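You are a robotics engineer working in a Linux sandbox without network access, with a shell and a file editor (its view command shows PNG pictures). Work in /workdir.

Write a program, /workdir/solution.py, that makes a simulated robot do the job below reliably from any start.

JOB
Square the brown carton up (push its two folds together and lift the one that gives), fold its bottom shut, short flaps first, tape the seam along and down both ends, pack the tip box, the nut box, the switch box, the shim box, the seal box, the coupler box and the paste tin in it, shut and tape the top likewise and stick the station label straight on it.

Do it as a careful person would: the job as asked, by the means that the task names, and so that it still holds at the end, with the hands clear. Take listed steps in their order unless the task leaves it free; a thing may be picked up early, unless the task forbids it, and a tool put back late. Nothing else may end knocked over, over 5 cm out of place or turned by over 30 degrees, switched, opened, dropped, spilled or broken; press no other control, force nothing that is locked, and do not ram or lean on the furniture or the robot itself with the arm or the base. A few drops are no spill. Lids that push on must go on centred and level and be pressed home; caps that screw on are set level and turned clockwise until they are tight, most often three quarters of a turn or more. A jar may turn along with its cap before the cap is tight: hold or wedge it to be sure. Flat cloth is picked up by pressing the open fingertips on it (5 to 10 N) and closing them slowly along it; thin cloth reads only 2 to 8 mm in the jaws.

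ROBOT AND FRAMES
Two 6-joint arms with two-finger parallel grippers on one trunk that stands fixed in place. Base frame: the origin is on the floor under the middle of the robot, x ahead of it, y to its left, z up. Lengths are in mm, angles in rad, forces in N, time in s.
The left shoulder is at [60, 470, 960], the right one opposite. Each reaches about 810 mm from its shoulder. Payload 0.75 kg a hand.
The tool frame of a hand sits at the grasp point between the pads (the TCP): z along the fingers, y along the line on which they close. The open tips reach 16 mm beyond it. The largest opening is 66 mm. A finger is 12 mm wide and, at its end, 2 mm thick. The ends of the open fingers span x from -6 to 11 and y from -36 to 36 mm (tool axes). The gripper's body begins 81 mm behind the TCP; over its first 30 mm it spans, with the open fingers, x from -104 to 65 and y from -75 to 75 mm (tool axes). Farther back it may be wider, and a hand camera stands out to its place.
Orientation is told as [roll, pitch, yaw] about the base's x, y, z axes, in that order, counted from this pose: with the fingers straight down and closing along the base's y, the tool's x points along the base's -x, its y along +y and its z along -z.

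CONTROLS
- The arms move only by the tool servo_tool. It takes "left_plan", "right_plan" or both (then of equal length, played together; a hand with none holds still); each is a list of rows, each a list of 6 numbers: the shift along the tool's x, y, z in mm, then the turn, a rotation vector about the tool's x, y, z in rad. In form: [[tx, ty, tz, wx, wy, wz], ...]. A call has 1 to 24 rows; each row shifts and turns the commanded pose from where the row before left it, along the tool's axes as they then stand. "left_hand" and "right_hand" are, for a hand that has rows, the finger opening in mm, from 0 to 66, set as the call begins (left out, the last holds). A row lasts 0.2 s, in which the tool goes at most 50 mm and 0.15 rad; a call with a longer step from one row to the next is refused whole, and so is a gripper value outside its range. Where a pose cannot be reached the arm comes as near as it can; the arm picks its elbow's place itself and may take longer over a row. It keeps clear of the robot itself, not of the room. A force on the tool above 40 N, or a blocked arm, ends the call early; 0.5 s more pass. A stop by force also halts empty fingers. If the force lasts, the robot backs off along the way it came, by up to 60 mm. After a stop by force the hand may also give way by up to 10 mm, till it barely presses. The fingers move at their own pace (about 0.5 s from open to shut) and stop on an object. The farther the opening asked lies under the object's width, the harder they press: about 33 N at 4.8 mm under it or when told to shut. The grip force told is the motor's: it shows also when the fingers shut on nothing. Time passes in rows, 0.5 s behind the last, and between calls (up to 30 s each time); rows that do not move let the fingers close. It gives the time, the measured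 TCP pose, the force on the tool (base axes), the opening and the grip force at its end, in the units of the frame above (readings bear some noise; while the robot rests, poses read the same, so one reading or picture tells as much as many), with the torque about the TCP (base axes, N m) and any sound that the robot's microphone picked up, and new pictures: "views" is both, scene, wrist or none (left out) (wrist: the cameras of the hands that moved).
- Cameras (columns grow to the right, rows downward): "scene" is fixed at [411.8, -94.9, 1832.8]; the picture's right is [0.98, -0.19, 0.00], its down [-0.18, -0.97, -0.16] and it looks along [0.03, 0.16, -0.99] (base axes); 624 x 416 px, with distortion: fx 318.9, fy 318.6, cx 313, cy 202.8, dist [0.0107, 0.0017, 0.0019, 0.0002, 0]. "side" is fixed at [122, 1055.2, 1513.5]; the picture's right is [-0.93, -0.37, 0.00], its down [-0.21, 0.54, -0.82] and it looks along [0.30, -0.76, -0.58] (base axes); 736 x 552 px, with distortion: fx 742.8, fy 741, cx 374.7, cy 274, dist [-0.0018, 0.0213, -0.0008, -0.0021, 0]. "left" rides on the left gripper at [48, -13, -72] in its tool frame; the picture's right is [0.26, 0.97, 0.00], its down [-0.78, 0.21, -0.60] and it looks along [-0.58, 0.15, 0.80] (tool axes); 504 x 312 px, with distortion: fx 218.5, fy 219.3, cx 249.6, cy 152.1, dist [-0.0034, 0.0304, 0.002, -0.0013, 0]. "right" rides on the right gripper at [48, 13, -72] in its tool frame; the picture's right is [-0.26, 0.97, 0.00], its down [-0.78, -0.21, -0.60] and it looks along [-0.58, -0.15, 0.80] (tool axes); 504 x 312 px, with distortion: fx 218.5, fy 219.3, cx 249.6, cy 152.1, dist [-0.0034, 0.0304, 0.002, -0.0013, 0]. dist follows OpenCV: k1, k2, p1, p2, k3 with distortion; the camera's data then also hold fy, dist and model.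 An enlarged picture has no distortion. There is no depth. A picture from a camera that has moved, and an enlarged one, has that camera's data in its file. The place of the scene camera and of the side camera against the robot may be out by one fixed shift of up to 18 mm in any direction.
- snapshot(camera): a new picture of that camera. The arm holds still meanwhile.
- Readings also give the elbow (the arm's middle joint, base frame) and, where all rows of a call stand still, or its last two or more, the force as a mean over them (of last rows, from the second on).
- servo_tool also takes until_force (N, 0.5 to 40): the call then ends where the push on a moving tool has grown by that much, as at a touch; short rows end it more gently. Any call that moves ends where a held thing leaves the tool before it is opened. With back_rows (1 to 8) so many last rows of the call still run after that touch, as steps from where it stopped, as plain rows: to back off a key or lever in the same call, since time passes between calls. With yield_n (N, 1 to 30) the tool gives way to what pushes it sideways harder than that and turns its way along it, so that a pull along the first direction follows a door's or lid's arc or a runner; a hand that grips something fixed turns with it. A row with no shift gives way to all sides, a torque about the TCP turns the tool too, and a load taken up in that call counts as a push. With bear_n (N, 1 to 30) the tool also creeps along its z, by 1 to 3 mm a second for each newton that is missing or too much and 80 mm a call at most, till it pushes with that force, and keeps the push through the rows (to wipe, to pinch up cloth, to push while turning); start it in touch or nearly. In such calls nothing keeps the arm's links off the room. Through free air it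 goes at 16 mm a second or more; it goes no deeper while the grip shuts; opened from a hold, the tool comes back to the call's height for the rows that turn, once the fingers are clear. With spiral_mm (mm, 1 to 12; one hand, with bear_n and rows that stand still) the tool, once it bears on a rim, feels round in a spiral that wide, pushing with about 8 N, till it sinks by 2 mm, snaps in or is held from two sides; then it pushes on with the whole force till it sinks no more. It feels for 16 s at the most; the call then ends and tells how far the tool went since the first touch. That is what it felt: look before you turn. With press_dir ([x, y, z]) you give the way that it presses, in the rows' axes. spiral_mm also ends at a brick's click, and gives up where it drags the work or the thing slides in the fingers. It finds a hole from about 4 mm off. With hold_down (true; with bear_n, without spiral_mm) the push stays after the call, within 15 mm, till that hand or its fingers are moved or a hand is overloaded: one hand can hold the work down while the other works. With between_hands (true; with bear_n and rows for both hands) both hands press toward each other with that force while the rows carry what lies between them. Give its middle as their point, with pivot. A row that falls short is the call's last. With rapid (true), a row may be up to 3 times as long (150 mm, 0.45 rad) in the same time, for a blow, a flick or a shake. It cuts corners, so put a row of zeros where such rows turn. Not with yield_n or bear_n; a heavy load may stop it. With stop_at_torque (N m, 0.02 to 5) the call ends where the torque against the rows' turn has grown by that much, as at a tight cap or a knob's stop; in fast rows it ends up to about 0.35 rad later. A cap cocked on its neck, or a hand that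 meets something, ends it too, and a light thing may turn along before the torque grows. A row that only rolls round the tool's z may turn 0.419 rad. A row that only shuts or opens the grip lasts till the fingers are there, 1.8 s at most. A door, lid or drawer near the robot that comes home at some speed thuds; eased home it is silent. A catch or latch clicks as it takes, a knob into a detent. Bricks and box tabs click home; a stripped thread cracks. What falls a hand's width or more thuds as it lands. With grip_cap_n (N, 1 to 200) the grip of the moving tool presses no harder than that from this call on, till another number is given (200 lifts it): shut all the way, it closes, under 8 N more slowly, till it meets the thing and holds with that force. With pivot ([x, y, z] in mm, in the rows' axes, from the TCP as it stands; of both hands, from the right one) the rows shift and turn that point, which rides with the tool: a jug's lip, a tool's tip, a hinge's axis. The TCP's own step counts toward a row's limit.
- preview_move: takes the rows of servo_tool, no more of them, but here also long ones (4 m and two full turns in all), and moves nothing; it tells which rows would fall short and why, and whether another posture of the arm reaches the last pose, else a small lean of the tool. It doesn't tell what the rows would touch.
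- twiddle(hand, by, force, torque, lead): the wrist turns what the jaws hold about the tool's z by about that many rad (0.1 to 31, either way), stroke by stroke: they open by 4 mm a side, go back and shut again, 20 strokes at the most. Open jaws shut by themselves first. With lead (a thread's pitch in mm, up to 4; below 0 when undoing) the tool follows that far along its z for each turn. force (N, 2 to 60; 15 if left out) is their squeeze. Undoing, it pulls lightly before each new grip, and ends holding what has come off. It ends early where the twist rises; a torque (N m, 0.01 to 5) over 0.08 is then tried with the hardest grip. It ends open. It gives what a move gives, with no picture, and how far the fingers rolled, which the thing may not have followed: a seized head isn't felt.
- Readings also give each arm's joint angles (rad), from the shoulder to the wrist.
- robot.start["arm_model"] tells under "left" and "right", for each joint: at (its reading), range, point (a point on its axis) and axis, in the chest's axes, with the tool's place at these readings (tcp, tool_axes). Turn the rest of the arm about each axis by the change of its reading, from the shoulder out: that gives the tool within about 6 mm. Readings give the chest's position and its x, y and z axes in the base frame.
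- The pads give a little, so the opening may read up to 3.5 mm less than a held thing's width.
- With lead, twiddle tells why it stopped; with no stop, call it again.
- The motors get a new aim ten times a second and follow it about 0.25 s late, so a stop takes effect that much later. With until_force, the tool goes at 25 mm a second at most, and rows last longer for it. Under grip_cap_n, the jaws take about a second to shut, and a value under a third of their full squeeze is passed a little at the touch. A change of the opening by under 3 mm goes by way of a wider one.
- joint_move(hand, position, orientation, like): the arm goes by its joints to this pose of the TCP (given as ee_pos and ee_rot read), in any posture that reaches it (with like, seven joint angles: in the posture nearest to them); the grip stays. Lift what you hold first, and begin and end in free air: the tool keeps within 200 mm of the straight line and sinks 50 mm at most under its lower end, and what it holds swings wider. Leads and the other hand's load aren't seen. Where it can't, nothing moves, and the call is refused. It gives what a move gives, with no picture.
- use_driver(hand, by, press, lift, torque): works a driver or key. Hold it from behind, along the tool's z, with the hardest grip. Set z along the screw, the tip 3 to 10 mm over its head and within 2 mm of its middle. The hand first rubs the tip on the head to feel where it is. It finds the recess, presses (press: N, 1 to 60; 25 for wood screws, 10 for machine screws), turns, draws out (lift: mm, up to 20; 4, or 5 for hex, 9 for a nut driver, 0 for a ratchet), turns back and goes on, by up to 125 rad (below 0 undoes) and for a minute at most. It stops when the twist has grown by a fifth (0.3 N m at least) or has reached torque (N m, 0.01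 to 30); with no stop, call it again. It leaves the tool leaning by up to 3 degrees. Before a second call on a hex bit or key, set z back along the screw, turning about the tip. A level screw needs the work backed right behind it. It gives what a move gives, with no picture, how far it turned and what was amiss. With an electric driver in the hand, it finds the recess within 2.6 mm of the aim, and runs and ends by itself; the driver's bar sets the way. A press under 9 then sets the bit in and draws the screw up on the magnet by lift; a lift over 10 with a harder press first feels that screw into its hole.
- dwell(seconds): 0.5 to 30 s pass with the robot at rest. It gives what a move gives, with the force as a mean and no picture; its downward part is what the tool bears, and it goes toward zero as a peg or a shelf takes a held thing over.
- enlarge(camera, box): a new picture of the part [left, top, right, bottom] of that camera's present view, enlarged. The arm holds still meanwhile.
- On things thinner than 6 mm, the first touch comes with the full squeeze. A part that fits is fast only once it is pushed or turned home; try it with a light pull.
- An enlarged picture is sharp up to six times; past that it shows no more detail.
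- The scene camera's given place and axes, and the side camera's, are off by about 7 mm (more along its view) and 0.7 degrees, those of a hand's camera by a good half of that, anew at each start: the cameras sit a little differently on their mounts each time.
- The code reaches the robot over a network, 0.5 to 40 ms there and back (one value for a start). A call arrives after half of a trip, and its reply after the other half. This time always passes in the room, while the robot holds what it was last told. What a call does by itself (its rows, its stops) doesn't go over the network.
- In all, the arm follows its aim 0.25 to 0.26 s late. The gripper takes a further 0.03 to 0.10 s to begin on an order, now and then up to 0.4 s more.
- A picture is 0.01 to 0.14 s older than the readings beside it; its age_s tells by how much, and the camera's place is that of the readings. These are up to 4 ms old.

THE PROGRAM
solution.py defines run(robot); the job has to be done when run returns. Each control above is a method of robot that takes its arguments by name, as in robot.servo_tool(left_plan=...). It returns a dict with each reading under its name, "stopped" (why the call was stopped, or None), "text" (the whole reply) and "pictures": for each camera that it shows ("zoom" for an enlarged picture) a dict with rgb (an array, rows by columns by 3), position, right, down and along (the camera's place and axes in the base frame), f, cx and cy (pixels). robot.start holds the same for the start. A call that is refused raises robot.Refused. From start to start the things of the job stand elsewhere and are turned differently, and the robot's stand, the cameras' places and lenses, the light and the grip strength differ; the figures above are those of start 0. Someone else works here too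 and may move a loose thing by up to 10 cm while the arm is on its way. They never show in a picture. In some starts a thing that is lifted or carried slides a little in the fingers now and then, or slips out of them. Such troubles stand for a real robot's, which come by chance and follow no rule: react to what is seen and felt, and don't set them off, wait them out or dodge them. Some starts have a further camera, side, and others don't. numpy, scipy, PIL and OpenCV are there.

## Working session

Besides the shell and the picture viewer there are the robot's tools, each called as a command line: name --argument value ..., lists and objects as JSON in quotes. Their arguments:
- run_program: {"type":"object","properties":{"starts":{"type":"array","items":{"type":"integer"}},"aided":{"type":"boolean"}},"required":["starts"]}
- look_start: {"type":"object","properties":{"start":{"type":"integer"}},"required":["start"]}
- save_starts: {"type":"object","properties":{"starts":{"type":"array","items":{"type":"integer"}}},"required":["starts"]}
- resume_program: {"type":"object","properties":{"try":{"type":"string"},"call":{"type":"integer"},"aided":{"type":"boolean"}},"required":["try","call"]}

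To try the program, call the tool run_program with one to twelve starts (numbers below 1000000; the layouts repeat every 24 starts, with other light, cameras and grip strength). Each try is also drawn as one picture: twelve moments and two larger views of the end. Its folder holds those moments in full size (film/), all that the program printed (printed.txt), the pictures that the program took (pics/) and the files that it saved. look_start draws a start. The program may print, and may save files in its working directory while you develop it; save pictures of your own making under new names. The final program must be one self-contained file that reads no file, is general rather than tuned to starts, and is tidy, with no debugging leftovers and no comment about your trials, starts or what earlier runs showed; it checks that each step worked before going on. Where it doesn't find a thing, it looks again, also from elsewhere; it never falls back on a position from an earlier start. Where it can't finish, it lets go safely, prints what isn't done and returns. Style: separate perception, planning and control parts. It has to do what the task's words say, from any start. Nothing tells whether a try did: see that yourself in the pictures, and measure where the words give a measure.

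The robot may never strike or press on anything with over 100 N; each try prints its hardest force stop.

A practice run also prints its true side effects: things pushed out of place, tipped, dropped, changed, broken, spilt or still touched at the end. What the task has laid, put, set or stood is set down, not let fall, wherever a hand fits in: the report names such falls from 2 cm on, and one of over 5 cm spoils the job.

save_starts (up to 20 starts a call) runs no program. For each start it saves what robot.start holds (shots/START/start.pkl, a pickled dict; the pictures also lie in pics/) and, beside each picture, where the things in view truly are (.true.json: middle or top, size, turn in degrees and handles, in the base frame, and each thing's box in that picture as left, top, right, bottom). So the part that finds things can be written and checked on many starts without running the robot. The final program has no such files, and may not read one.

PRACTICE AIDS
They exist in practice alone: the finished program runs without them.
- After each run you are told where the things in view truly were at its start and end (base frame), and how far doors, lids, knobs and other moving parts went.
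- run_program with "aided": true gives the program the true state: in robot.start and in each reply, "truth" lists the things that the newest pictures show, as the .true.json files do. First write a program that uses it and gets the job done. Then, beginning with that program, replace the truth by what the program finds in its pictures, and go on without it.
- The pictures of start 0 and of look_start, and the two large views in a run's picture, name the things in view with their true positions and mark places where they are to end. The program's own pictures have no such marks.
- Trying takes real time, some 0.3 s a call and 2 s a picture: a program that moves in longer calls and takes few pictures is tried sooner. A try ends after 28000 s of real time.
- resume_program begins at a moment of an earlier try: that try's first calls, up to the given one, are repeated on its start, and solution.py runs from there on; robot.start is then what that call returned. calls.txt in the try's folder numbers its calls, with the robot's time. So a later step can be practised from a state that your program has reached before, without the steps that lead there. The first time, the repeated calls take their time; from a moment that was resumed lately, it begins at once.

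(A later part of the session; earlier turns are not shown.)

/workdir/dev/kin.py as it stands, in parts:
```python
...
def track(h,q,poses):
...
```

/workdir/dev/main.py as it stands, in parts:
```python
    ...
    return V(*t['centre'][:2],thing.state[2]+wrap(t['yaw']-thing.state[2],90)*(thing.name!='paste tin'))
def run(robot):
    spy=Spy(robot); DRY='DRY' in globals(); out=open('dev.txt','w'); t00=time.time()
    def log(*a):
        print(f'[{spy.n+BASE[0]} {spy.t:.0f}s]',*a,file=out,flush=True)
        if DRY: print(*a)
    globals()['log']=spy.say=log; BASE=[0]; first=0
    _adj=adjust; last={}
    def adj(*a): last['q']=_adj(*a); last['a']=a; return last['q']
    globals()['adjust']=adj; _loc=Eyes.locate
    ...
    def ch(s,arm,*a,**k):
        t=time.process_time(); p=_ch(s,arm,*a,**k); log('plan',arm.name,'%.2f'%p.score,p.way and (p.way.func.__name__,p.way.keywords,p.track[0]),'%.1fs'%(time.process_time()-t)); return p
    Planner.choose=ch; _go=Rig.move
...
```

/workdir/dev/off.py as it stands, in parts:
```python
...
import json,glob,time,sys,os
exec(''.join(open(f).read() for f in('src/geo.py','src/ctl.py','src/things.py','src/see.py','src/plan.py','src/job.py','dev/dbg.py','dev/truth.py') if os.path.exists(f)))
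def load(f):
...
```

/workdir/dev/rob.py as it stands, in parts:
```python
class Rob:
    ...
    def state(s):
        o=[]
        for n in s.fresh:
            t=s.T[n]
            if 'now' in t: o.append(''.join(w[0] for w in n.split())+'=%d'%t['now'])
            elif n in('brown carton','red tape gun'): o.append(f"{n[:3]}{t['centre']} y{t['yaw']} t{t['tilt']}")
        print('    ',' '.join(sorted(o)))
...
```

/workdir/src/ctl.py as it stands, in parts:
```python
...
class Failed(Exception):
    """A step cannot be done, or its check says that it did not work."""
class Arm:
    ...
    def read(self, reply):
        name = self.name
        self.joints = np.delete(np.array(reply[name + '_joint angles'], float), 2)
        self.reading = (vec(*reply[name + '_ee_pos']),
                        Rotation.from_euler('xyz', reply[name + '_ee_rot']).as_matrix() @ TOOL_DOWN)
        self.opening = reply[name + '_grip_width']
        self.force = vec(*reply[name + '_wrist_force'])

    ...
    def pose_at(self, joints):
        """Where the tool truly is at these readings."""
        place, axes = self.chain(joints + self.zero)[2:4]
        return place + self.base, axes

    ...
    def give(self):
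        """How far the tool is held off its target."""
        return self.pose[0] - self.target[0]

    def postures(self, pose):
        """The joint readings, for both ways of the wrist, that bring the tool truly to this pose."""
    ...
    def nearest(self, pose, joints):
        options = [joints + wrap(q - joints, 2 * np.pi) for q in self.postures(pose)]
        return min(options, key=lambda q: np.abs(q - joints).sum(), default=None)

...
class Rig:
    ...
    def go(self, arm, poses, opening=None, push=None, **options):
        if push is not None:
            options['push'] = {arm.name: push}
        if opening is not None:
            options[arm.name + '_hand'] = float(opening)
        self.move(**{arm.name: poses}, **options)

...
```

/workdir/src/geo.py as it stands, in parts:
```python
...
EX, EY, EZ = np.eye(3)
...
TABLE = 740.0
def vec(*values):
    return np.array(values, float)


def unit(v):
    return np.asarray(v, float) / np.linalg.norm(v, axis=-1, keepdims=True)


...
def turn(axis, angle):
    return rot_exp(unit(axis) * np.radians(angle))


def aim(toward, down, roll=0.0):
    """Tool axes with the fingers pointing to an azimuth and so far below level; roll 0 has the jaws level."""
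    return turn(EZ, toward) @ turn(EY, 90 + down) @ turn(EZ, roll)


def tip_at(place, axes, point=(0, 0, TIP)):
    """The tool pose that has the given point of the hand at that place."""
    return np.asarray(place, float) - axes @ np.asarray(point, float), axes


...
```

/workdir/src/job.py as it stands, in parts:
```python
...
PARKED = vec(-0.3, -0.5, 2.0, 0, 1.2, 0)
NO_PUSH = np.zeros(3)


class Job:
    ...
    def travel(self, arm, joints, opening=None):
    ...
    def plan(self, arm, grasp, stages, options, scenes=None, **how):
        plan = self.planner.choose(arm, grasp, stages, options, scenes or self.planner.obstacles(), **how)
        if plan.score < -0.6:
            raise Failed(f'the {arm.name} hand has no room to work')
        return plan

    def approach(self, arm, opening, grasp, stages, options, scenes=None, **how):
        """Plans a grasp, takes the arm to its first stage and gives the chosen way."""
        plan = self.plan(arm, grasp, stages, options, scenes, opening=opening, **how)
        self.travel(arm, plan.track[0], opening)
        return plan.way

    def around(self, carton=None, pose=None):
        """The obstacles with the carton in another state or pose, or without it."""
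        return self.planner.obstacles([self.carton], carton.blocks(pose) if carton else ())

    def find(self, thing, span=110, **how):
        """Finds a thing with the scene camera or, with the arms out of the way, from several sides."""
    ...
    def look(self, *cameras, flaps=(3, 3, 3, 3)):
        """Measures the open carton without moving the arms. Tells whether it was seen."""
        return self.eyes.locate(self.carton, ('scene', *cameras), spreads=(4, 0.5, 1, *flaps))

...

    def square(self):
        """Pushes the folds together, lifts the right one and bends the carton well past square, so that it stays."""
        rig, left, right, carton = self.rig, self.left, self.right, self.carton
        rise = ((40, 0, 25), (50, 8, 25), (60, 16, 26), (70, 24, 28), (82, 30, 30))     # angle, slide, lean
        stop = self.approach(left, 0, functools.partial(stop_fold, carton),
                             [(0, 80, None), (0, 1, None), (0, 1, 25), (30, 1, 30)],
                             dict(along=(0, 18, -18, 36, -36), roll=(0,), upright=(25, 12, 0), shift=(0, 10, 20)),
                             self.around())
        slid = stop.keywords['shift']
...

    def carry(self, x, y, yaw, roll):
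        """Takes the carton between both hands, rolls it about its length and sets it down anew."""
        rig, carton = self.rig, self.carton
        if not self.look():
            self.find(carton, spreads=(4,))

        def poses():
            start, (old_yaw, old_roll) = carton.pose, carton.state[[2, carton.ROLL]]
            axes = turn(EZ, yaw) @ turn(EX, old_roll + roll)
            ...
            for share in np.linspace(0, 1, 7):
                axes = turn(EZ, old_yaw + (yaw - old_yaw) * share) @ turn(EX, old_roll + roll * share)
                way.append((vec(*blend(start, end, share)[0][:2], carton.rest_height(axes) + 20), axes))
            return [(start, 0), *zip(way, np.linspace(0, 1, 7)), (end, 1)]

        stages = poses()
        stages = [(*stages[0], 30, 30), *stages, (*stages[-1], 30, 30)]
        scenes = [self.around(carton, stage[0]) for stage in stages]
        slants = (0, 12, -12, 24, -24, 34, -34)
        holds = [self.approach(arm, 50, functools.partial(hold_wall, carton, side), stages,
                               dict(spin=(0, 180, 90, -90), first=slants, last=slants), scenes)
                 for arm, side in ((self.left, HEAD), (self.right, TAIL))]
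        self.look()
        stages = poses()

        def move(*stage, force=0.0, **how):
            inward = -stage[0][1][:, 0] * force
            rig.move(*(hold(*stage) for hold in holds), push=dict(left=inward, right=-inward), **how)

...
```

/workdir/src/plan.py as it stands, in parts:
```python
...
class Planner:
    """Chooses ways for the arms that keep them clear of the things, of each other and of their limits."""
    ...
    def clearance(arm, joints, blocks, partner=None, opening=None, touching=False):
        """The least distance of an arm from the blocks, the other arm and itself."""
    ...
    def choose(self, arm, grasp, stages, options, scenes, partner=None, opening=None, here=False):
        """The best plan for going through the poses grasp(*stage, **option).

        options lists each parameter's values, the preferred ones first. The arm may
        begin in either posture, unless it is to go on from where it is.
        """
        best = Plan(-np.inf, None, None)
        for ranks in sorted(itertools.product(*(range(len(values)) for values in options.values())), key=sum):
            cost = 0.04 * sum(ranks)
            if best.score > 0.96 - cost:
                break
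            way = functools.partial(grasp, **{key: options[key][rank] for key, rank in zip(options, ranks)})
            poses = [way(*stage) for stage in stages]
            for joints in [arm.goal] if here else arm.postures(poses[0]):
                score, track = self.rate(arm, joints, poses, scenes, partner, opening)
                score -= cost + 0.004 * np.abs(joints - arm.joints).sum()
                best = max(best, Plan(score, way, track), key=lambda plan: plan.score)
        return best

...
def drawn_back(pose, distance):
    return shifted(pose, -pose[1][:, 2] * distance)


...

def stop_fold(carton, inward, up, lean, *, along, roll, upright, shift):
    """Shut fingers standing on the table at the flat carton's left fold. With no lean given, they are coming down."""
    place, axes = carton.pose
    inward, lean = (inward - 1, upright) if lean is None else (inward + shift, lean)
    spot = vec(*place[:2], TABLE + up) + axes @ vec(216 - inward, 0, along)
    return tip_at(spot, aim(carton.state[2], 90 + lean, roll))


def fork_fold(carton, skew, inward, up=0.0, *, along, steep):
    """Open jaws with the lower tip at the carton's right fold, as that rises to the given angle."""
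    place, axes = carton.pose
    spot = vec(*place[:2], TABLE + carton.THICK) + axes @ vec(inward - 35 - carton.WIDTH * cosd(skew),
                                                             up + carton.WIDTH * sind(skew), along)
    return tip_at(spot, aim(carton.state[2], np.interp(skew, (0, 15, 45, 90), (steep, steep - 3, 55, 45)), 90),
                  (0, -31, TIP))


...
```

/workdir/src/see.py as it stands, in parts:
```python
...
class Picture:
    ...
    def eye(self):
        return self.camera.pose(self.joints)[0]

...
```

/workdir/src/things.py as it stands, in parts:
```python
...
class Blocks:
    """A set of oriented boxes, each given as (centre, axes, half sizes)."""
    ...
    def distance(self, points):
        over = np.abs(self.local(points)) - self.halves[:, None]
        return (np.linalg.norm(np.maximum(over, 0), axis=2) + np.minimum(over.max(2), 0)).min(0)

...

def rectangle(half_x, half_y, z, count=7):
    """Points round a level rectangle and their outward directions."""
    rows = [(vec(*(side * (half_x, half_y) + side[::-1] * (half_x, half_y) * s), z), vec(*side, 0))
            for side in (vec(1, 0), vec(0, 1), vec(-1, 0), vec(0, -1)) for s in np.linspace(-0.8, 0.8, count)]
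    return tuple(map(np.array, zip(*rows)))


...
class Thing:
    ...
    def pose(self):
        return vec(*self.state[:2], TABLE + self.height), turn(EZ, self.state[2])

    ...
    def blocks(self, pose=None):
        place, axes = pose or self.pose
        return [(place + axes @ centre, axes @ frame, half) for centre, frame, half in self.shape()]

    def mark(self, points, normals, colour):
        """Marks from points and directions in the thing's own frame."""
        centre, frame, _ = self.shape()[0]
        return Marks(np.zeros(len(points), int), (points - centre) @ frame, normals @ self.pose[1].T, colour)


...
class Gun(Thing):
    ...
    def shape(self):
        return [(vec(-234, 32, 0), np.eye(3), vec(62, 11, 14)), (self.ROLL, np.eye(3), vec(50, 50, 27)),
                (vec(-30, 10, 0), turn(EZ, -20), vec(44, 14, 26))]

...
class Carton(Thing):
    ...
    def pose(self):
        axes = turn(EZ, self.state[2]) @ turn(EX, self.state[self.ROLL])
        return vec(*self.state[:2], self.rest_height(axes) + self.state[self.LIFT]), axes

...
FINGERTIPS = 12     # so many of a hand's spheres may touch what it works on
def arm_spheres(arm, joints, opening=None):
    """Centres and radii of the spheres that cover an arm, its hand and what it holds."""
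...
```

```bash
cd /workdir && python3 - <<'E'
s=open('src/things.py').read()
s=s.replace("""        return [(vec(-234, 32, 0), np.eye(3), vec(62, 11, 14)), (self.ROLL, np.eye(3), vec(50, 50, 27)),
                (vec(-30, 10, 0), turn(EZ, -20), vec(44, 14, 26))]""","""        return [(vec(-234, 32, 0), np.eye(3), vec(62, 11, 14)), (vec(-30, 10, 0), turn(EZ, -20), vec(44, 14, 26)),
                *((self.ROLL, turn(EZ, angle), vec(51, 21, 26)) for angle in (0, 45, 90, 135))]""")
open('src/things.py','w').write(s)
s=open('dev/main.py').read()
s=s.replace("'%.1fs'%(time.process_time()-t)); return p","'%.1fs'%(time.process_time()-t),p.way and why(arm,p,*a,**k)); return p")
s=s.replace("def run(robot):","""def why(arm,p,grasp,stages,options,scenes,partner=None,opening=None,here=False):
    T=p.track; S=np.minimum(T-arm.LOW,arm.HIGH-T); D=np.abs(np.diff(T,axis=0)); pl=np.array([arm.pose_at(q)[0] for q in T]); R=[]
    for i,(st,B) in enumerate(zip(stages,scenes if isinstance(scenes,list) else itertools.repeat(scenes))):
        P=p.way(*st); q=arm.nearest(P,T[np.linalg.norm(pl-P[0],axis=1).argmin()]); c,r=arm_spheres(arm,q,opening); d=(B.distance(c)-r)[FINGERTIPS:-4]; k=Planner.clearance(arm,q,B,partner,opening,True)
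        R.append((round(k),i,f'sph{d.argmin()+FINGERTIPS}@{c[d.argmin()+FINGERTIPS].round()}' if d.min()<=k else 'self' if Planner.clearance(arm,q,B,None,opening,True)<=k else 'other'))
    return f'slack {S.min():.2f} q{S.argmin()%6+1}@{S.argmin()//6}/{len(T)} step {D.max():.2f} room {min(R)}'
def run(robot):""")
open('dev/main.py','w').write(s)
E
./mk; for i in 0 2 5 6 13; do ./dry $i v | grep plan | cut -c1-250; done
```

```text
plan left 0.84 ('stop_fold', {'along': 0, 'roll': 0, 'upright': 12, 'shift': 20}, array([0.5, 0.3, 2. , 0.3, 0.8, 1.9])) 0.1s slack 0.65 q2@9/10 step 0.27 room (10, 1, 'sph18@[389. 281. 787.]')
plan right 0.99 ('fork_fold', {'along': -18, 'steep': 75}, array([0.6, 0.5, 1.6, 0.3, 1. , 0.4])) 0.0s slack 0.33 q2@24/25 step 0.11 room (32, 1, 'sph12@[ 437. -210.  780.]')
plan left 0.83 ('hold_wall', {'spin': 0, 'first': 12, 'last': 12}, array([ 0.1,  0.5,  2.2, -1.5, -1.2,  0.5])) 0.4s slack 0.56 q2@23/26 step 0.12 room (9, 9, 'sph52@[213. 179. 876.]')
plan right 0.01 ('hold_wall', {'spin': 180, 'first': 0, 'last': -34}, array([ 0.4,  0.9,  1.7,  1.9,  1.5, -2.6])) 1.3s slack 0.05 q2@25/26 step 0.14 room (4, 9, 'sph28@[ 604. -234.  812.]')
plan left 0.90 ('stop_fold', {'along': -18, 'roll': 0, 'upright': 25, 'shift': 0}, array([0.5, 0.2, 2.3, 0.7, 0.5, 1.7])) 0.2s slack 0.76 q2@8/9 step 0.18 room (11, 3, 'sph45@[296. 340. 800.]')
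plan right 0.48 ('fork_fold', {'along': -36, 'steep': 79}, array([0.6, 0.4, 1.7, 0.2, 1. , 0.3])) 0.1s slack 0.50 q2@24/25 step 0.11 room (5, 1, 'sph16@[ 427. -217.  795.]')
plan left 0.85 ('hold_wall', {'spin': 0, 'first': 0, 'last': 24}, array([ 0.2,  0.6,  2.4, -1.2, -1.4,  0.1])) 0.1s slack 0.41 q5@3/26 step 0.11 room (10, 9, 'sph52@[216. 238. 876.]')
plan right 0.28 ('hold_wall', {'spin': 180, 'first': 12, 'last': -34}, array([ 0.4,  0.8,  1.6,  1.6,  1.4, -2.5])) 1.5s slack 0.16 q2@23/26 step 0.13 room (6, 9, 'sph35@[ 527. -210.  812.]')
plan left 0.57 ('stop_fold', {'along': 36, 'roll': 0, 'upright': 25, 'shift': 0}, array([0.5, 0.1, 2.4, 0.7, 0.4, 1.8])) 0.4s slack 0.74 q3@4/9 step 0.23 room (6, 1, 'sph18@[315. 274. 781.]')
plan right -0.27 ('fork_fold', {'along': -18, 'steep': 79}, array([0.6, 0.5, 1.4, 0.2, 1.1, 0.2])) 0.1s slack 0.42 q2@24/25 step 0.10 room (-3, 1, 'sph16@[ 464. -191.  795.]')
plan left 0.82 ('hold_wall', {'spin': 0, 'first': 12, 'last': 24}, array([ 0.3,  0.3,  2.7, -0.9, -1.2,  0.1])) 0.2s slack 0.43 q3@0/26 step 0.13 room (10, 9, 'sph52@[216. 238. 876.]')
plan right 0.18 ('hold_wall', {'spin': 180, 'first': 12, 'last': -34}, array([ 0.4,  0.9,  1.4,  1.5,  1.5, -2.4])) 0.9s slack 0.13 q2@13/26 step 0.12 room (4, 9, 'sph35@[ 527. -210.  811.]')
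plan left 0.35 ('stop_fold', {'along': 36, 'roll': 0, 'upright': 0, 'shift': 20}, array([ 0.5,  0.5,  1.6, -0. ,  1. ,  2. ])) 0.4s slack 0.51 q2@11/12 step 0.17 room (6, 2, 'sph18@[454. 264. 781.]')
plan right 0.99 ('fork_fold', {'along': -18, 'steep': 75}, array([0.7, 0.3, 1.8, 0.2, 0.8, 0.7])) 0.0s slack 0.41 q2@24/25 step 0.11 room (22, 1, 'sph20@[ 378. -227.  809.]')
plan left 0.82 ('hold_wall', {'spin': 0, 'first': 12, 'last': 24}, array([ 0.1,  0.6,  1.9, -1.7, -1.3,  0.6])) 0.4s slack 0.45 q5@23/26 step 0.13 room (10, 9, 'sph52@[216. 238. 876.]')
plan right 0.37 ('hold_wall', {'spin': 180, 'first': 12, 'last': -34}, array([ 0.5,  0.7,  2.1, -1.1, -1.3,  0.3])) 1.4s slack 0.16 q2@23/26 step 0.15 room (21, 1, 'sph51@[ 380. -237.  846.]')
plan left 0.86 ('stop_fold', {'along': 18, 'roll': 0, 'upright': 12, 'shift': 10}, array([0.5, 0.4, 1.8, 0.2, 0.8, 1.9])) 0.2s slack 0.59 q2@9/10 step 0.23 room (12, 2, 'sph16@[445. 258. 781.]')
plan right 0.98 ('fork_fold', {'along': -18, 'steep': 75}, array([0.6, 0.3, 1.8, 0.3, 0.9, 0.5])) 0.0s slack 0.45 q2@24/25 step 0.10 room (10, 1, 'sph20@[ 413. -238.  809.]')
plan left 0.82 ('hold_wall', {'spin': 0, 'first': 12, 'last': 24}, array([ 0.2,  0.5,  2.1, -1.6, -1.2,  0.6])) 0.5s slack 0.45 q5@23/26 step 0.12 room (10, 9, 'sph52@[216. 238. 876.]')
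plan right 0.37 ('hold_wall', {'spin': 180, 'first': 12, 'last': -34}, array([ 0.4,  0.7,  1.9,  1.9,  1.3, -2.7])) 1.5s slack 0.16 q2@23/26 step 0.14 room (17, 1, 'sph52@[ 416. -288.  850.]')
```

```bash
cd /workdir && python3 - <<'E'
s=open('src/plan.py').read()
a=s.index("def stop_fold("); b=s.index("def fork_fold(")
s=s[:a]+'''def press_flat(carton, up, *, side, lean):
    """Open fingertips on the middle of the flat carton."""
    return tip_at(carton.pose[0] + EZ * (7 + up), aim(carton.state[2] + side, 90 - lean))


def stop_fold(carton, inward, up, lean, *, along):
    """Shut fingers standing on the table at the flat carton's left fold."""
    place, axes = carton.pose
    return tip_at(vec(*place[:2], TABLE + up) + axes @ vec(216 - inward, 0, along), aim(carton.state[2], 90 + lean))


'''+s[b:]
s=s.replace("up=0.0, *, along, steep):","up=0.0, *, along):").replace("(steep, steep - 3, 55, 45)","(75, 72, 55, 45)")
s=s.replace('''            poses = [way(*stage) for stage in stages]
''','''            if any(max(map(arm.slack, arm.postures(way(*stage))), default=-1) < 0.02 for stage in (stages[0], stages[-1])):
                continue
            poses = [way(*stage) for stage in stages]
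''')
open('src/plan.py','w').write(s)
s=open('src/things.py').read()
s=s.replace('''    def mark(self, points''','''    def moved(self, x, y, yaw):
        """A copy at another place."""
        other = copy.deepcopy(self)
        other.state[:3] = x, y, yaw
        return other

    def mark(self, points''')
open('src/things.py','w').write(s)
s=open('src/job.py').read()
a=s.index("    def square("); b=s.index("    def carry(")
s=s[:a]+'''    def fold_plans(self, carton):
        """The plans of both hands for opening the flat carton."""
        return (self.planner.choose(self.left, functools.partial(stop_fold, carton),
                                    [(0, 80, 25), (0, 1, 25), (30, 1, 30)], ALONG_FOLD, self.around(), opening=0),
                self.planner.choose(self.right, functools.partial(fork_fold, carton),
                                    [(0, -10, 110), (0, -10, -3), (15, 0), *((a, -25) for a in range(45, 136, 30))],
                                    ALONG_FOLD, self.around(), opening=62))

    def make_room(self):
        """Slides the flat carton a little where the fingers would not fit in beside its folds."""
        carton, others = self.carton, Blocks([b for thing in self.planner.things[1:] for b in thing.blocks()])
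        slides = itertools.product(range(-24, 25, 12), range(-25, 76, 25), (0, -6, 6))
        for sideways, ahead, yaw in sorted(slides, key=lambda slide: np.linalg.norm(np.multiply(slide, (1, 1, 5)))):
            goal = carton.moved(*(carton.pose[0] + carton.pose[1] @ vec(sideways, 0, ahead))[:2], carton.state[2] + yaw)
            outline = goal.pose[0] + rectangle(206, 137, 0, 30, 1)[0] @ turn(EZ, goal.state[2]).T
            if others.distance(outline).min() > 8 and min(plan.score for plan in self.fold_plans(goal)) > 0.45:
                break
        else:
            raise Failed('there is no room round the flat carton')
        if sideways or ahead or yaw:
            press = self.approach(self.right, 66, press_flat, [(carton, 50), (carton, 0), (goal, 0), (goal, 50)],
                                  dict(side=(-90, 0), lean=(0, 10)))
            self.find(carton)
            self.rig.go(self.right, press(carton, 0), speed=80)
            self.rig.go(self.right, [press(carton, -2), press(goal, -2)], push=-6 * EZ, speed=60)
            self.rig.go(self.right, [press(goal, 0), press(goal, 90)], push=NO_PUSH)
            self.find(carton)

    def square(self):
        """Pushes the folds together, lifts the right one and bends the carton well past square, so that it stays."""
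        rig, left, right, carton = self.rig, self.left, self.right, self.carton
        for _ in range(3):
            plans = self.fold_plans(carton)
            if min(plan.score for plan in plans) > 0.2:
                break
            self.make_room()
        self.travel(left, plans[0].track[0], 0)
        self.travel(right, plans[1].track[0], 62)
        stop, fork = (plan.way for plan in plans)
        self.find(carton)
        rig.move([stop(0, 80, 25), stop(0, 20, 25)], [fork(0, -10, 110), fork(0, -10, 60)])
        rig.move(stop(0, 1, 25), fork(0, -10, -7), speed=60)
        up = 1.5 + right.give[2]
        rig.go(right, fork(0, -10, up), speed=40)
        up -= right.give[2]
        rig.go(right, [fork(0, -8, up), fork(0, 2, up)], speed=40)
        line = unit((stop(0, 0, 25)[0] - fork(0, 0)[0]) * (1, 1, 0))
        rig.move(left.target, right.target, speed=40, push=dict(left=-18 * line, right=18 * line))
        rig.go(right, fork(10, 3), speed=50)
        rig.move([left.target] * 2, [fork(20, 3), fork(30, 3)], speed=60, push=dict(left=-9 * line, right=9 * line))
        rise = ((40, 0, 25), (50, 8, 25), (60, 16, 26), (70, 24, 28), (82, 30, 30))     # angle, slide, lean
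        rig.move([stop(slide, 3, lean) for _, slide, lean in rise], [fork(a, 3 - slide) for a, slide, _ in rise],
                 speed=60, push=dict(left=-5 * line, right=5 * line - 2 * EZ))
        rig.go(right, right.target, push=3.5 * line - 8 * EZ)
        rig.go(left, [stop(15, 18, 30), stop(-10, 70, 30), stop(-110, 160, 25)], push=NO_PUSH)
        rig.go(right, [fork(a, -27) for a in range(93, 136, 7)], push=line - 5 * EZ, speed=70)
        rig.go(right, [fork(a, -27) for a in range(135, 89, -9)], push=-5 * EZ, speed=70)
        rig.go(right, [right.target, drawn_back(right.target, 80)], push=NO_PUSH, speed=60)
        carton.state[:2] += line[:2] * 42
        carton.state[carton.SKEW] = 84
        if not self.look('left') or carton.state[carton.SKEW] < 70:
            raise Failed('the carton did not stay open')

'''+s[b:]
s=s.replace("NO_PUSH = np.zeros(3)\n","NO_PUSH = np.zeros(3)\nALONG_FOLD = dict(along=(0, -18, 18, -36, 36))\n")
s=s.replace("slants = (0, 12, -12, 24, -24, 34, -34)","slants = (0, 15, -15, 30, -30, 44, -44)").replace("spin=(0, 180, 90, -90)","spin=(0, 180, 90, -90, 45, -45, 135, -135)")
open('src/job.py','w').write(s)
s=open('src/things.py').read()
s=s.replace("z, count=7):","z, count=7, extent=0.8):").replace("np.linspace(-0.8, 0.8, count)","np.linspace(-extent, extent, count)")
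open('src/things.py','w').write(s)
E
./mk; ./dryall
```

```text
0: l0.32 r0.95 l0.90 r0.31 OK t=141 real=2
1: l0.94 r0.10 l0.94 r0.10 l0.98 r-0.45 l0.91 r0.80 r-inf FAIL 1 squaring the carton up Failed('the right hand has no room to work') line ['square:1150', 'make_room:1135', 'approach:1055'] call 49
2: l0.94 r-0.36 l0.94 r-0.36 l0.94 r-0.63 l0.94 r0.39 l0.98 r0.87 r0.80 l0.94 r-0.36 l0.94 r-0.36 l0.94 r-0.63 l0.94 r0.40 l0.98 r0.87 r0.82 l0.94 r-0.36 l0.94 r-0.36 l0.94 r-0.63 l0.94 r0.40 l0.98 r0.87 r0.82 l0.85 r0.27 OK t=164 real=4
3: l0.36 r0.95 l0.90 r0.18 OK t=144 real=2
4: l0.94 r0.99 l0.90 r0.42 OK t=143 real=3
5: l0.57 r-0.46 l0.57 r-0.46 l0.86 r-0.85 l0.98 r-1.40 l-0.13 r0.41 l0.69 r-0.38 l0.50 r-0.33 l0.83 r-0.95 l0.78 r0.63 r0.76 l0.57 r-0.46 l0.57 r-0.46 l0.86 r-0.84 l0.98 r-1.40 l-0.13 r0.41 l0.69 r-0.38 l0.50 r-0.34 l0.83 r-0.95 l0.78 r0.63 r0.77 l0.57 r-0.46 l0.57 r-0.46 l0.86 r-0.84 l0.98 r-1.40 l-0.13 r0.41 l0.69 r-0.38 l0.50 r-0.34 l0.83 r-0.95 l0.78 r0.63 r0.77 l0.82 r0.24 OK t=165 real=7
6: l0.27 r0.99 l0.82 r0.66 OK t=144 real=3
7: l0.68 r0.99 l0.82 r0.60 OK t=141 real=3
8: l0.97 r0.99 l0.82 r0.66 OK t=145 real=2
9: l0.63 r0.95 l0.82 r0.42 OK t=143 real=3
10: l0.11 r0.99 l0.11 r0.99 l0.52 r0.99 r0.72 l0.11 r0.99 l0.11 r0.99 l0.52 r0.99 r0.74 l0.11 r0.99 l0.11 r0.99 l0.52 r0.99 r0.74 l0.82 r0.63 OK t=164 real=4
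11: l0.90 r0.74 l0.90 r-0.04 OK t=142 real=2
13: l0.44 r0.95 l0.82 r0.66 OK t=143 real=2
```

```bash
cd /workdir && python3 - <<'E'
s=open('src/job.py').read()
s=s.replace("dict(side=(-90, 0), lean=(0, 10))","dict(side=(0, -45), lean=(10, 20, 30))").replace("""press(goal, 90)], push=NO_PUSH)
""","""press(goal, 90)], push=NO_PUSH)
            carton.state[:] = goal.state
""")
open('src/job.py','w').write(s)
E
./mk; ./dryall 1 5
```

```text
1: l0.94 r0.10 l0.94 r0.10 l0.98 r-0.45 l0.91 r0.80 r0.86 l0.91 r0.80 l0.82 r0.55 OK t=151 real=3
5: l0.57 r-0.46 l0.57 r-0.46 l0.86 r-0.85 l0.98 r-1.40 l-0.13 r0.41 l0.69 r-0.38 l0.50 r-0.33 l0.83 r-0.95 l0.78 r0.63 r0.91 l0.78 r0.63 l0.82 r0.23 OK t=152 real=4
```

run_program --starts '[13,5,7,8,0,6]' --aided true

```text
start 13: the program ran to its end; ended at 161 s after 125 calls; force stops 0; side effects: none; picture: runs/044_start13/film.png
truly, at the start (base frame, mm): brown carton middle [413.0, 105.0, 742.0], turned -90.0 degrees; tip box middle [298.0, 305.0, 756.0], turned -87.0 degrees; brown carton inside top [368.0, 105.0, 828.0], turned -90.0 degrees; nut box middle [298.0, 410.0, 758.0], turned -94.0 degrees; switch box middle [378.0, 305.0, 754.0], turned -92.0 degrees; shim box middle [378.0, 410.0, 751.0], turned -85.0 degrees; seal box middle [458.0, 305.0, 755.0], turned -88.0 degrees; coupler box middle [458.0, 410.0, 755.0], turned -93.0 degrees; paste tin middle [538.0, 330.0, 757.0], turned -90.0 degrees; station label middle [403.0, -445.0, 815.0], turned -90.0 degrees; brown carton back bottom flap middle [319.0, -65.0, 752.0], turned to 0.0 degrees (shut 90.0, open 0.0); brown carton front bottom flap middle [319.0, 105.0, 742.0], turned to 0.0 degrees (shut 90.0, open 0.0); brown carton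 left bottom flap middle [323.0, 140.0, 749.0], turned to 0.0 degrees (shut 90.0, open 0.0); brown carton back wall middle [413.0, -65.0, 752.0], turned to 178.0 degrees (shut 90.0, open 0.0); brown carton left wall middle [413.0, 140.0, 749.0], turned to 2.0 degrees (shut 90.0, open 0.0); brown carton back top flap middle [507.0, -65.0, 752.0], turned to 0.0 degrees (shut 90.0, open 0.0)
truly, at the end (base frame, mm): brown carton middle [336.0, -67.0, 876.0], turned -34.0 degrees; tip box middle [298.0, 305.0, 756.0], turned -87.0 degrees; brown carton inside top [384.0, 5.0, 921.0], turned -34.0 degrees; nut box middle [298.0, 410.0, 758.0], turned -94.0 degrees; switch box middle [378.0, 305.0, 754.0], turned -92.0 degrees; shim box middle [378.0, 410.0, 751.0], turned -85.0 degrees; seal box middle [458.0, 305.0, 755.0], turned -88.0 degrees; coupler box middle [458.0, 410.0, 755.0], turned -93.0 degrees; paste tin middle [538.0, 330.0, 757.0], turned -90.0 degrees; station label middle [403.0, -445.0, 815.0], turned -90.0 degrees; brown carton left wall middle [312.0, 40.0, 876.0], turned to 59.4 degrees (shut 90.0, open 0.0); brown carton right wall middle [514.0, -96.0, 876.0], turned to 59.4 degrees (shut 90.0, open 0.0); brown carton left bottom flap middle [312.0, 40.0, 966.0], turned to 0.0 degrees (shut 90.0, open 0.0); brown carton right bottom flap middle [514.0, -96.0, 966.0], turned to -0.0 degrees (shut 90.0, open 0.0); brown carton left top flap middle [312.0, 40.0, 787.0], turned to 0.0 degrees (shut 90.0, open 0.0); brown carton right top flap middle [514.0, -96.0, 787.0], turned to -0.0 degrees (shut 90.0, open 0.0)
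truly, parts that move: brown carton back bottom flap turns from 90 (shut) to 0 (open) degrees: 0 at the start, 0 to 0 on the way, 0 at the end; brown carton front bottom flap turns from 90 (shut) to 0 (open) degrees: 0 at the start, 0 to 0 on the way, 0 at the end; brown carton left bottom flap turns from 90 (shut) to 0 (open) degrees: 0 at the start, 0 to 0 on the way, 0 at the end; brown carton back wall turns from 90 (shut) to 0 (open) degrees: 178 at the start, 45 to 178 on the way, 107.8 at the end; brown carton left wall turns from 90 (shut) to 0 (open) degrees: 2 at the start, 2 to 135 on the way, 59.4 at the end; brown carton back top flap turns from 90 (shut) to 0 (open) degrees: 0 at the start, 0 to 0 on the way, 0 at the end; brown carton left top flap turns from 90 (shut) to 0 (open) degrees: 0 at the start, 0 to 0 on the way, 0 at the end; brown carton front top flap turns from 90 (shut) to 0 (open) degrees: 0 at the start, 0 to 0 on the way, 0 at the end
OK t=161 real=434

start 5: the program ran to its end; ended at 193 s after 145 calls; force stops 0; side effects: none; picture: runs/044_start5/film.png
truly, at the start (base frame, mm): brown carton middle [354.0, 113.0, 742.0], turned -69.0 degrees; tip box middle [288.0, 299.0, 756.0], turned -112.0 degrees; brown carton inside top [312.0, 97.0, 828.0], turned -69.0 degrees; nut box middle [286.0, 424.0, 758.0], turned -112.0 degrees; switch box middle [375.0, 306.0, 754.0], turned -68.0 degrees; shim box middle [398.0, 400.0, 751.0], turned -88.0 degrees; seal box middle [469.0, 326.0, 755.0], turned -81.0 degrees; coupler box middle [493.0, 426.0, 755.0], turned -119.0 degrees; paste tin middle [551.0, 311.0, 757.0], turned -91.0 degrees; station label middle [328.0, -451.0, 815.0], turned -120.0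 degrees; brown carton back bottom flap middle [327.0, -79.0, 752.0], turned to 0.0 degrees (shut 90.0, open 0.0); brown carton front bottom flap middle [266.0, 79.0, 742.0], turned to 0.0 degrees (shut 90.0, open 0.0); brown carton left bottom flap middle [257.0, 113.0, 749.0], turned to 0.0 degrees (shut 90.0, open 0.0); brown carton back wall middle [414.0, -46.0, 752.0], turned to 178.0 degrees (shut 90.0, open 0.0); brown carton left wall middle [341.0, 146.0, 749.0], turned to 2.0 degrees (shut 90.0, open 0.0); brown carton back top flap middle [502.0, -12.0, 752.0], turned to 0.0 degrees (shut 90.0, open 0.0)
truly, at the end (base frame, mm): brown carton middle [351.0, -97.0, 876.0], turned -34.0 degrees; tip box middle [288.0, 299.0, 756.0], turned -112.0 degrees; brown carton inside top [400.0, -25.0, 921.0], turned -34.0 degrees; nut box middle [286.0, 424.0, 758.0], turned -112.0 degrees; switch box middle [375.0, 306.0, 754.0], turned -68.0 degrees; shim box middle [398.0, 400.0, 751.0], turned -88.0 degrees; seal box middle [469.0, 326.0, 755.0], turned -81.0 degrees; coupler box middle [493.0, 426.0, 755.0], turned -119.0 degrees; paste tin middle [551.0, 311.0, 757.0], turned -91.0 degrees; station label middle [328.0, -451.0, 815.0], turned -120.0 degrees; brown carton left wall middle [311.0, 32.0, 876.0], turned to 78.8 degrees (shut 90.0, open 0.0); brown carton right wall middle [514.0, -103.0, 876.0], turned to 78.8 degrees (shut 90.0, open 0.0); brown carton right bottom flap middle [514.0, -103.0, 966.0], turned to 0.0 degrees (shut 90.0, open 0.0); brown carton left bottom flap middle [311.0, 32.0, 966.0], turned to 0.0 degrees (shut 90.0, open 0.0); brown carton left top flap middle [311.0, 32.0, 787.0], turned to 0.0 degrees (shut 90.0, open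 0.0); brown carton right top flap middle [514.0, -103.0, 787.0], turned to -0.0 degrees (shut 90.0, open 0.0)
truly, parts that move: brown carton back bottom flap turns from 90 (shut) to 0 (open) degrees: 0 at the start, 0 to 0 on the way, 0 at the end; brown carton front bottom flap turns from 90 (shut) to 0 (open) degrees: 0 at the start, 0 to 0.1 on the way, 0.1 at the end; brown carton left bottom flap turns from 90 (shut) to 0 (open) degrees: 0 at the start, 0 to 0 on the way, 0 at the end; brown carton back wall turns from 90 (shut) to 0 (open) degrees: 178 at the start, 45 to 178 on the way, 108 at the end; brown carton left wall turns from 90 (shut) to 0 (open) degrees: 2 at the start, 2 to 135 on the way, 78.8 at the end; brown carton back top flap turns from 90 (shut) to 0 (open) degrees: 0 at the start, 0 to 0 on the way, 0 at the end; brown carton left top flap turns from 90 (shut) to 0 (open) degrees: 0 at the start, 0 to 0 on the way, 0 at the end; brown carton front top flap turns from 90 (shut) to 0 (open) degrees: 0 at the start, 0 to 0 on the way, 0 at the end
OK t=193 real=559

start 7: the program ran to its end; ended at 162 s after 128 calls; force stops 0; side effects: none; picture: runs/044_start7/film.png
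truly, at the start (base frame, mm): tip box middle [295.0, 316.0, 756.0], turned -87.0 degrees; brown carton inside top [299.0, 101.0, 828.0], turned -76.0 degrees; nut box middle [309.0, 432.0, 758.0], turned -92.0 degrees; switch box middle [391.0, 309.0, 754.0], turned -102.0 degrees; shim box middle [377.0, 441.0, 751.0], turned -86.0 degrees; seal box middle [482.0, 294.0, 755.0], turned -95.0 degrees; coupler box middle [467.0, 407.0, 755.0], turned -86.0 degrees; paste tin middle [565.0, 326.0, 757.0], turned -58.0 degrees; station label middle [365.0, -486.0, 815.0], turned -106.0 degrees; brown carton back wall middle [383.0, -53.0, 752.0], turned to 178.0 degrees (shut 90.0, open 0.0); brown carton back bottom flap middle [292.0, -76.0, 752.0], turned to 0.0 degrees (shut 90.0, open 0.0); brown carton right wall middle [392.0, -88.0, 745.0], turned to 2.0 degrees (shut 90.0, open 0.0); brown carton back top flap middle [474.0, -31.0, 752.0], turned to 0.0 degrees (shut 90.0, open 0.0); brown carton right bottom flap middle [304.0, -109.0, 745.0], turned to -0.0 degrees (shut 90.0, open 0.0); brown carton right top flap middle [479.0, -66.0, 745.0], turned to -0.0 degrees (shut 90.0, open 0.0); brown carton front bottom flap middle [252.0, 89.0, 742.0], turned to 0.0 degrees (shut 90.0, open 0.0)
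truly, at the end (base frame, mm): brown carton middle [329.0, -65.0, 876.0], turned -32.0 degrees; tip box middle [295.0, 316.0, 756.0], turned -87.0 degrees; brown carton inside top [374.0, 9.0, 921.0], turned -32.0 degrees; nut box middle [309.0, 432.0, 758.0], turned -92.0 degrees; switch box middle [391.0, 309.0, 754.0], turned -102.0 degrees; shim box middle [377.0, 441.0, 751.0], turned -86.0 degrees; seal box middle [482.0, 294.0, 755.0], turned -95.0 degrees; coupler box middle [467.0, 407.0, 755.0], turned -86.0 degrees; paste tin middle [565.0, 326.0, 757.0], turned -58.0 degrees; station label middle [365.0, -486.0, 815.0], turned -106.0 degrees; brown carton left wall middle [304.0, 36.0, 876.0], turned to 56.1 degrees (shut 90.0, open 0.0); brown carton right wall middle [510.0, -93.0, 876.0], turned to 56.1 degrees (shut 90.0, open 0.0); brown carton left bottom flap middle [304.0, 36.0, 966.0], turned to 1.0 degrees (shut 90.0, open 0.0); brown carton right bottom flap middle [510.0, -93.0, 966.0], turned to -0.0 degrees (shut 90.0, open 0.0); brown carton left top flap middle [304.0, 36.0, 787.0], turned to 0.0 degrees (shut 90.0, open 0.0); brown carton right top flap middle [510.0, -93.0, 787.0], turned to -0.0 degrees (shut 90.0, open 0.0)
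truly, parts that move: brown carton back wall turns from 90 (shut) to 0 (open) degrees: 178 at the start, 45 to 178 on the way, 107.7 at the end; brown carton back bottom flap turns from 90 (shut) to 0 (open) degrees: 0 at the start, -0.9 to 0 on the way, -0.9 at the end; brown carton right wall turns from 90 (shut) to 0 (open) degrees: 2 at the start, 2 to 135 on the way, 56.1 at the end; brown carton back top flap turns from 90 (shut) to 0 (open) degrees: 0 at the start, 0 to 0 on the way, 0 at the end; brown carton right bottom flap turns from 90 (shut) to 0 (open) degrees: -0 at the start, -0 to -0 on the way, -0 at the end; brown carton right top flap turns from 90 (shut) to 0 (open) degrees: -0 at the start, -0 to -0 on the way, -0 at the end; brown carton front bottom flap turns from 90 (shut) to 0 (open) degrees: 0 at the start, 0 to 0 on the way, 0 at the end; brown carton left top flap turns from 90 (shut) to 0 (open) degrees: 0 at the start, 0 to 0 on the way, 0 at the end
OK t=162 real=465

start 8: the program ran to its end; ended at 161 s after 124 calls; force stops 0; side effects: none; picture: runs/044_start8/film.png
truly, at the start (base frame, mm): brown carton middle [360.0, 100.0, 742.0], turned -81.0 degrees; tip box middle [292.0, 299.0, 756.0], turned -108.0 degrees; brown carton inside top [316.0, 94.0, 828.0], turned -81.0 degrees; nut box middle [287.0, 401.0, 758.0], turned -80.0 degrees; switch box middle [364.0, 322.0, 754.0], turned -89.0 degrees; shim box middle [359.0, 444.0, 751.0], turned -92.0 degrees; seal box middle [437.0, 293.0, 755.0], turned -64.0 degrees; coupler box middle [424.0, 398.0, 755.0], turned -98.0 degrees; paste tin middle [504.0, 402.0, 757.0], turned -80.0 degrees; station label middle [516.0, -462.0, 815.0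], turned -119.0 degrees; brown carton back wall middle [386.0, -67.0, 752.0], turned to 178.0 degrees (shut 90.0, open 0.0); brown carton back bottom flap middle [293.0, -82.0, 752.0], turned to 0.0 degrees (shut 90.0, open 0.0); brown carton right bottom flap middle [302.0, -116.0, 745.0], turned to -0.0 degrees (shut 90.0, open 0.0); brown carton back top flap middle [479.0, -53.0, 752.0], turned to 0.0 degrees (shut 90.0, open 0.0); brown carton front bottom flap middle [268.0, 86.0, 742.0], turned to 0.0 degrees (shut 90.0, open 0.0); brown carton left wall middle [355.0, 135.0, 749.0], turned to 2.0 degrees (shut 90.0, open 0.0)
truly, at the end (base frame, mm): brown carton middle [335.0, -82.0, 876.0], turned -32.0 degrees; tip box middle [292.0, 299.0, 756.0], turned -108.0 degrees; brown carton inside top [381.0, -9.0, 921.0], turned -32.0 degrees; nut box middle [287.0, 401.0, 758.0], turned -80.0 degrees; switch box middle [364.0, 322.0, 754.0], turned -89.0 degrees; shim box middle [359.0, 444.0, 751.0], turned -92.0 degrees; seal box middle [437.0, 293.0, 755.0], turned -64.0 degrees; coupler box middle [424.0, 398.0, 755.0], turned -98.0 degrees; paste tin middle [504.0, 402.0, 757.0], turned -80.0 degrees; station label middle [516.0, -462.0, 815.0], turned -119.0 degrees; brown carton left wall middle [305.0, 30.0, 876.0], turned to 64.3 degrees (shut 90.0, open 0.0); brown carton right wall middle [510.0, -101.0, 876.0], turned to 64.3 degrees (shut 90.0, open 0.0); brown carton left bottom flap middle [305.0, 30.0, 966.0], turned to 0.0 degrees (shut 90.0, open 0.0); brown carton right bottom flap middle [510.0, -101.0, 966.0], turned to -0.0 degrees (shut 90.0, open 0.0); brown carton left top flap middle [305.0, 30.0, 787.0], turned to 0.0 degrees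 (shut 90.0, open 0.0); brown carton right top flap middle [510.0, -101.0, 787.0], turned to -0.0 degrees (shut 90.0, open 0.0)
truly, parts that move: brown carton back wall turns from 90 (shut) to 0 (open) degrees: 178 at the start, 45 to 178 on the way, 115.7 at the end; brown carton back bottom flap turns from 90 (shut) to 0 (open) degrees: 0 at the start, 0 to 0 on the way, 0 at the end; brown carton right bottom flap turns from 90 (shut) to 0 (open) degrees: -0 at the start, -0 to -0 on the way, -0 at the end; brown carton back top flap turns from 90 (shut) to 0 (open) degrees: 0 at the start, 0 to 0 on the way, 0 at the end; brown carton front bottom flap turns from 90 (shut) to 0 (open) degrees: 0 at the start, 0 to 0.1 on the way, 0.1 at the end; brown carton left wall turns from 90 (shut) to 0 (open) degrees: 2 at the start, 2 to 135 on the way, 64.3 at the end; brown carton left bottom flap turns from 90 (shut) to 0 (open) degrees: 0 at the start, 0 to 0 on the way, 0 at the end; brown carton left top flap turns from 90 (shut) to 0 (open) degrees: 0 at the start, 0 to 0 on the way, 0 at the end
OK t=161 real=429

start 0: the program ran to its end; ended at 156 s after 126 calls; force stops 0; side effects: none; picture: runs/044_start0/film.png
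truly, at the start (base frame, mm): brown carton middle [417.0, 128.0, 742.0], turned -85.0 degrees; tip box middle [384.0, 328.0, 756.0], turned -64.0 degrees; brown carton inside top [372.0, 125.0, 828.0], turned -85.0 degrees; nut box middle [384.0, 428.0, 758.0], turned -70.0 degrees; switch box middle [450.0, 334.0, 754.0], turned -89.0 degrees; shim box middle [479.0, 428.0, 751.0], turned -85.0 degrees; seal box middle [545.0, 310.0, 755.0], turned -95.0 degrees; coupler box middle [551.0, 404.0, 755.0], turned -109.0 degrees; paste tin middle [641.0, 255.0, 757.0], turned -64.0 degrees; station label middle [633.0, -436.0, 815.0], turned -86.0 degrees; brown carton back bottom flap middle [337.0, -49.0, 752.0], turned to 0.0 degrees (shut 90.0, open 0.0); brown carton front bottom flap middle [323.0, 120.0, 742.0], turned to 0.0 degrees (shut 90.0, open 0.0); brown carton left bottom flap middle [324.0, 156.0, 749.0], turned to 0.0 degrees (shut 90.0, open 0.0); brown carton back wall middle [431.0, -41.0, 752.0], turned to 178.0 degrees (shut 90.0, open 0.0); brown carton left wall middle [414.0, 163.0, 749.0], turned to 2.0 degrees (shut 90.0, open 0.0); brown carton back top flap middle [524.0, -33.0, 752.0], turned to 0.0 degrees (shut 90.0, open 0.0)
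truly, at the end (base frame, mm): brown carton middle [367.0, -120.0, 876.0], turned -35.0 degrees; tip box middle [384.0, 328.0, 756.0], turned -64.0 degrees; brown carton inside top [416.0, -49.0, 921.0], turned -35.0 degrees; nut box middle [384.0, 428.0, 758.0], turned -70.0 degrees; switch box middle [450.0, 334.0, 754.0], turned -89.0 degrees; shim box middle [479.0, 428.0, 751.0], turned -85.0 degrees; seal box middle [545.0, 310.0, 755.0], turned -95.0 degrees; coupler box middle [551.0, 404.0, 755.0], turned -109.0 degrees; paste tin middle [641.0, 255.0, 757.0], turned -64.0 degrees; station label middle [633.0, -436.0, 815.0], turned -86.0 degrees; brown carton left wall middle [339.0, 0.0, 876.0], turned to 68.9 degrees (shut 90.0, open 0.0); brown carton right wall middle [538.0, -141.0, 876.0], turned to 68.9 degrees (shut 90.0, open 0.0); brown carton right bottom flap middle [538.0, -141.0, 966.0], turned to -0.0 degrees (shut 90.0, open 0.0); brown carton left bottom flap middle [339.0, 0.0, 966.0], turned to 0.0 degrees (shut 90.0, open 0.0); brown carton left top flap middle [339.0, 0.0, 787.0], turned to 0.0 degrees (shut 90.0, open 0.0); brown carton right top flap middle [538.0, -141.0, 787.0], turned to -0.0 degrees (shut 90.0, open 0.0)
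truly, parts that move: brown carton back bottom flap turns from 90 (shut) to 0 (open) degrees: 0 at the start, 0 to 0 on the way, 0 at the end; brown carton front bottom flap turns from 90 (shut) to 0 (open) degrees: 0 at the start, 0 to 0.1 on the way, 0.1 at the end; brown carton left bottom flap turns from 90 (shut) to 0 (open) degrees: 0 at the start, 0 to 0 on the way, 0 at the end; brown carton back wall turns from 90 (shut) to 0 (open) degrees: 178 at the start, 45 to 178 on the way, 107.4 at the end; brown carton left wall turns from 90 (shut) to 0 (open) degrees: 2 at the start, 2 to 135 on the way, 68.9 at the end; brown carton back top flap turns from 90 (shut) to 0 (open) degrees: 0 at the start, 0 to 0 on the way, 0 at the end; brown carton left top flap turns from 90 (shut) to 0 (open) degrees: 0 at the start, 0 to 0 on the way, 0 at the end; brown carton front top flap turns from 90 (shut) to 0 (open) degrees: 0 at the start, 0 to 0 on the way, 0 at the end
OK t=156 real=448

start 6: the program ran to its end; ended at 158 s after 126 calls; force stops 0; side effects: none; picture: runs/044_start6/film.png
truly, at the start (base frame, mm): brown carton middle [416.0, 124.0, 742.0], turned -96.0 degrees; tip box middle [300.0, 326.0, 756.0], turned -60.0 degrees; brown carton inside top [372.0, 129.0, 828.0], turned -96.0 degrees; nut box middle [308.0, 440.0, 758.0], turned -101.0 degrees; switch box middle [378.0, 305.0, 754.0], turned -92.0 degrees; shim box middle [382.0, 391.0, 751.0], turned -81.0 degrees; seal box middle [456.0, 304.0, 755.0], turned -77.0 degrees; coupler box middle [453.0, 412.0, 755.0], turned -76.0 degrees; paste tin middle [540.0, 364.0, 757.0], turned -106.0 degrees; station label middle [334.0, -469.0, 815.0], turned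 -114.0 degrees; brown carton back bottom flap middle [305.0, -35.0, 752.0], turned to 0.0 degrees (shut 90.0, open 0.0); brown carton right bottom flap middle [305.0, -70.0, 745.0], turned to -0.0 degrees (shut 90.0, open 0.0); brown carton back wall middle [398.0, -45.0, 752.0], turned to 178.0 degrees (shut 90.0, open 0.0); brown carton front bottom flap middle [323.0, 134.0, 742.0], turned to 0.0 degrees (shut 90.0, open 0.0); brown carton left bottom flap middle [331.0, 169.0, 749.0], turned to 0.0 degrees (shut 90.0, open 0.0); brown carton back top flap middle [491.0, -55.0, 752.0], turned to 0.0 degrees (shut 90.0, open 0.0)
truly, at the end (base frame, mm): brown carton middle [329.0, -62.0, 876.0], turned -32.0 degrees; tip box middle [300.0, 326.0, 756.0], turned -60.0 degrees; brown carton inside top [375.0, 11.0, 921.0], turned -32.0 degrees; nut box middle [308.0, 440.0, 758.0], turned -101.0 degrees; switch box middle [378.0, 305.0, 754.0], turned -92.0 degrees; shim box middle [382.0, 391.0, 751.0], turned -81.0 degrees; seal box middle [456.0, 304.0, 755.0], turned -77.0 degrees; coupler box middle [453.0, 412.0, 755.0], turned -76.0 degrees; paste tin middle [540.0, 364.0, 757.0], turned -106.0 degrees; station label middle [334.0, -469.0, 815.0], turned -114.0 degrees; brown carton left wall middle [305.0, 40.0, 876.0], turned to 56.5 degrees (shut 90.0, open 0.0); brown carton right wall middle [510.0, -91.0, 876.0], turned to 56.5 degrees (shut 90.0, open 0.0); brown carton left bottom flap middle [305.0, 40.0, 966.0], turned to 0.0 degrees (shut 90.0, open 0.0); brown carton right bottom flap middle [510.0, -91.0, 966.0], turned to -0.0 degrees (shut 90.0, open 0.0); brown carton left top flap middle [305.0, 40.0, 787.0], turned to 0.0 degrees (shut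 90.0, open 0.0); brown carton right top flap middle [510.0, -91.0, 787.0], turned to -0.0 degrees (shut 90.0, open 0.0)
truly, parts that move: brown carton back bottom flap turns from 90 (shut) to 0 (open) degrees: 0 at the start, 0 to 0 on the way, 0 at the end; brown carton right bottom flap turns from 90 (shut) to 0 (open) degrees: -0 at the start, -0 to -0 on the way, -0 at the end; brown carton back wall turns from 90 (shut) to 0 (open) degrees: 178 at the start, 45 to 178 on the way, 107.4 at the end; brown carton front bottom flap turns from 90 (shut) to 0 (open) degrees: 0 at the start, 0 to 0 on the way, 0 at the end; brown carton left bottom flap turns from 90 (shut) to 0 (open) degrees: 0 at the start, 0 to 0 on the way, 0 at the end; brown carton back top flap turns from 90 (shut) to 0 (open) degrees: 0 at the start, 0 to 0 on the way, 0 at the end; brown carton left wall turns from 90 (shut) to 0 (open) degrees: 2 at the start, 2 to 135 on the way, 56.5 at the end; brown carton left top flap turns from 90 (shut) to 0 (open) degrees: 0 at the start, 0 to 0 on the way, 0 at the end
OK t=158 real=458
```

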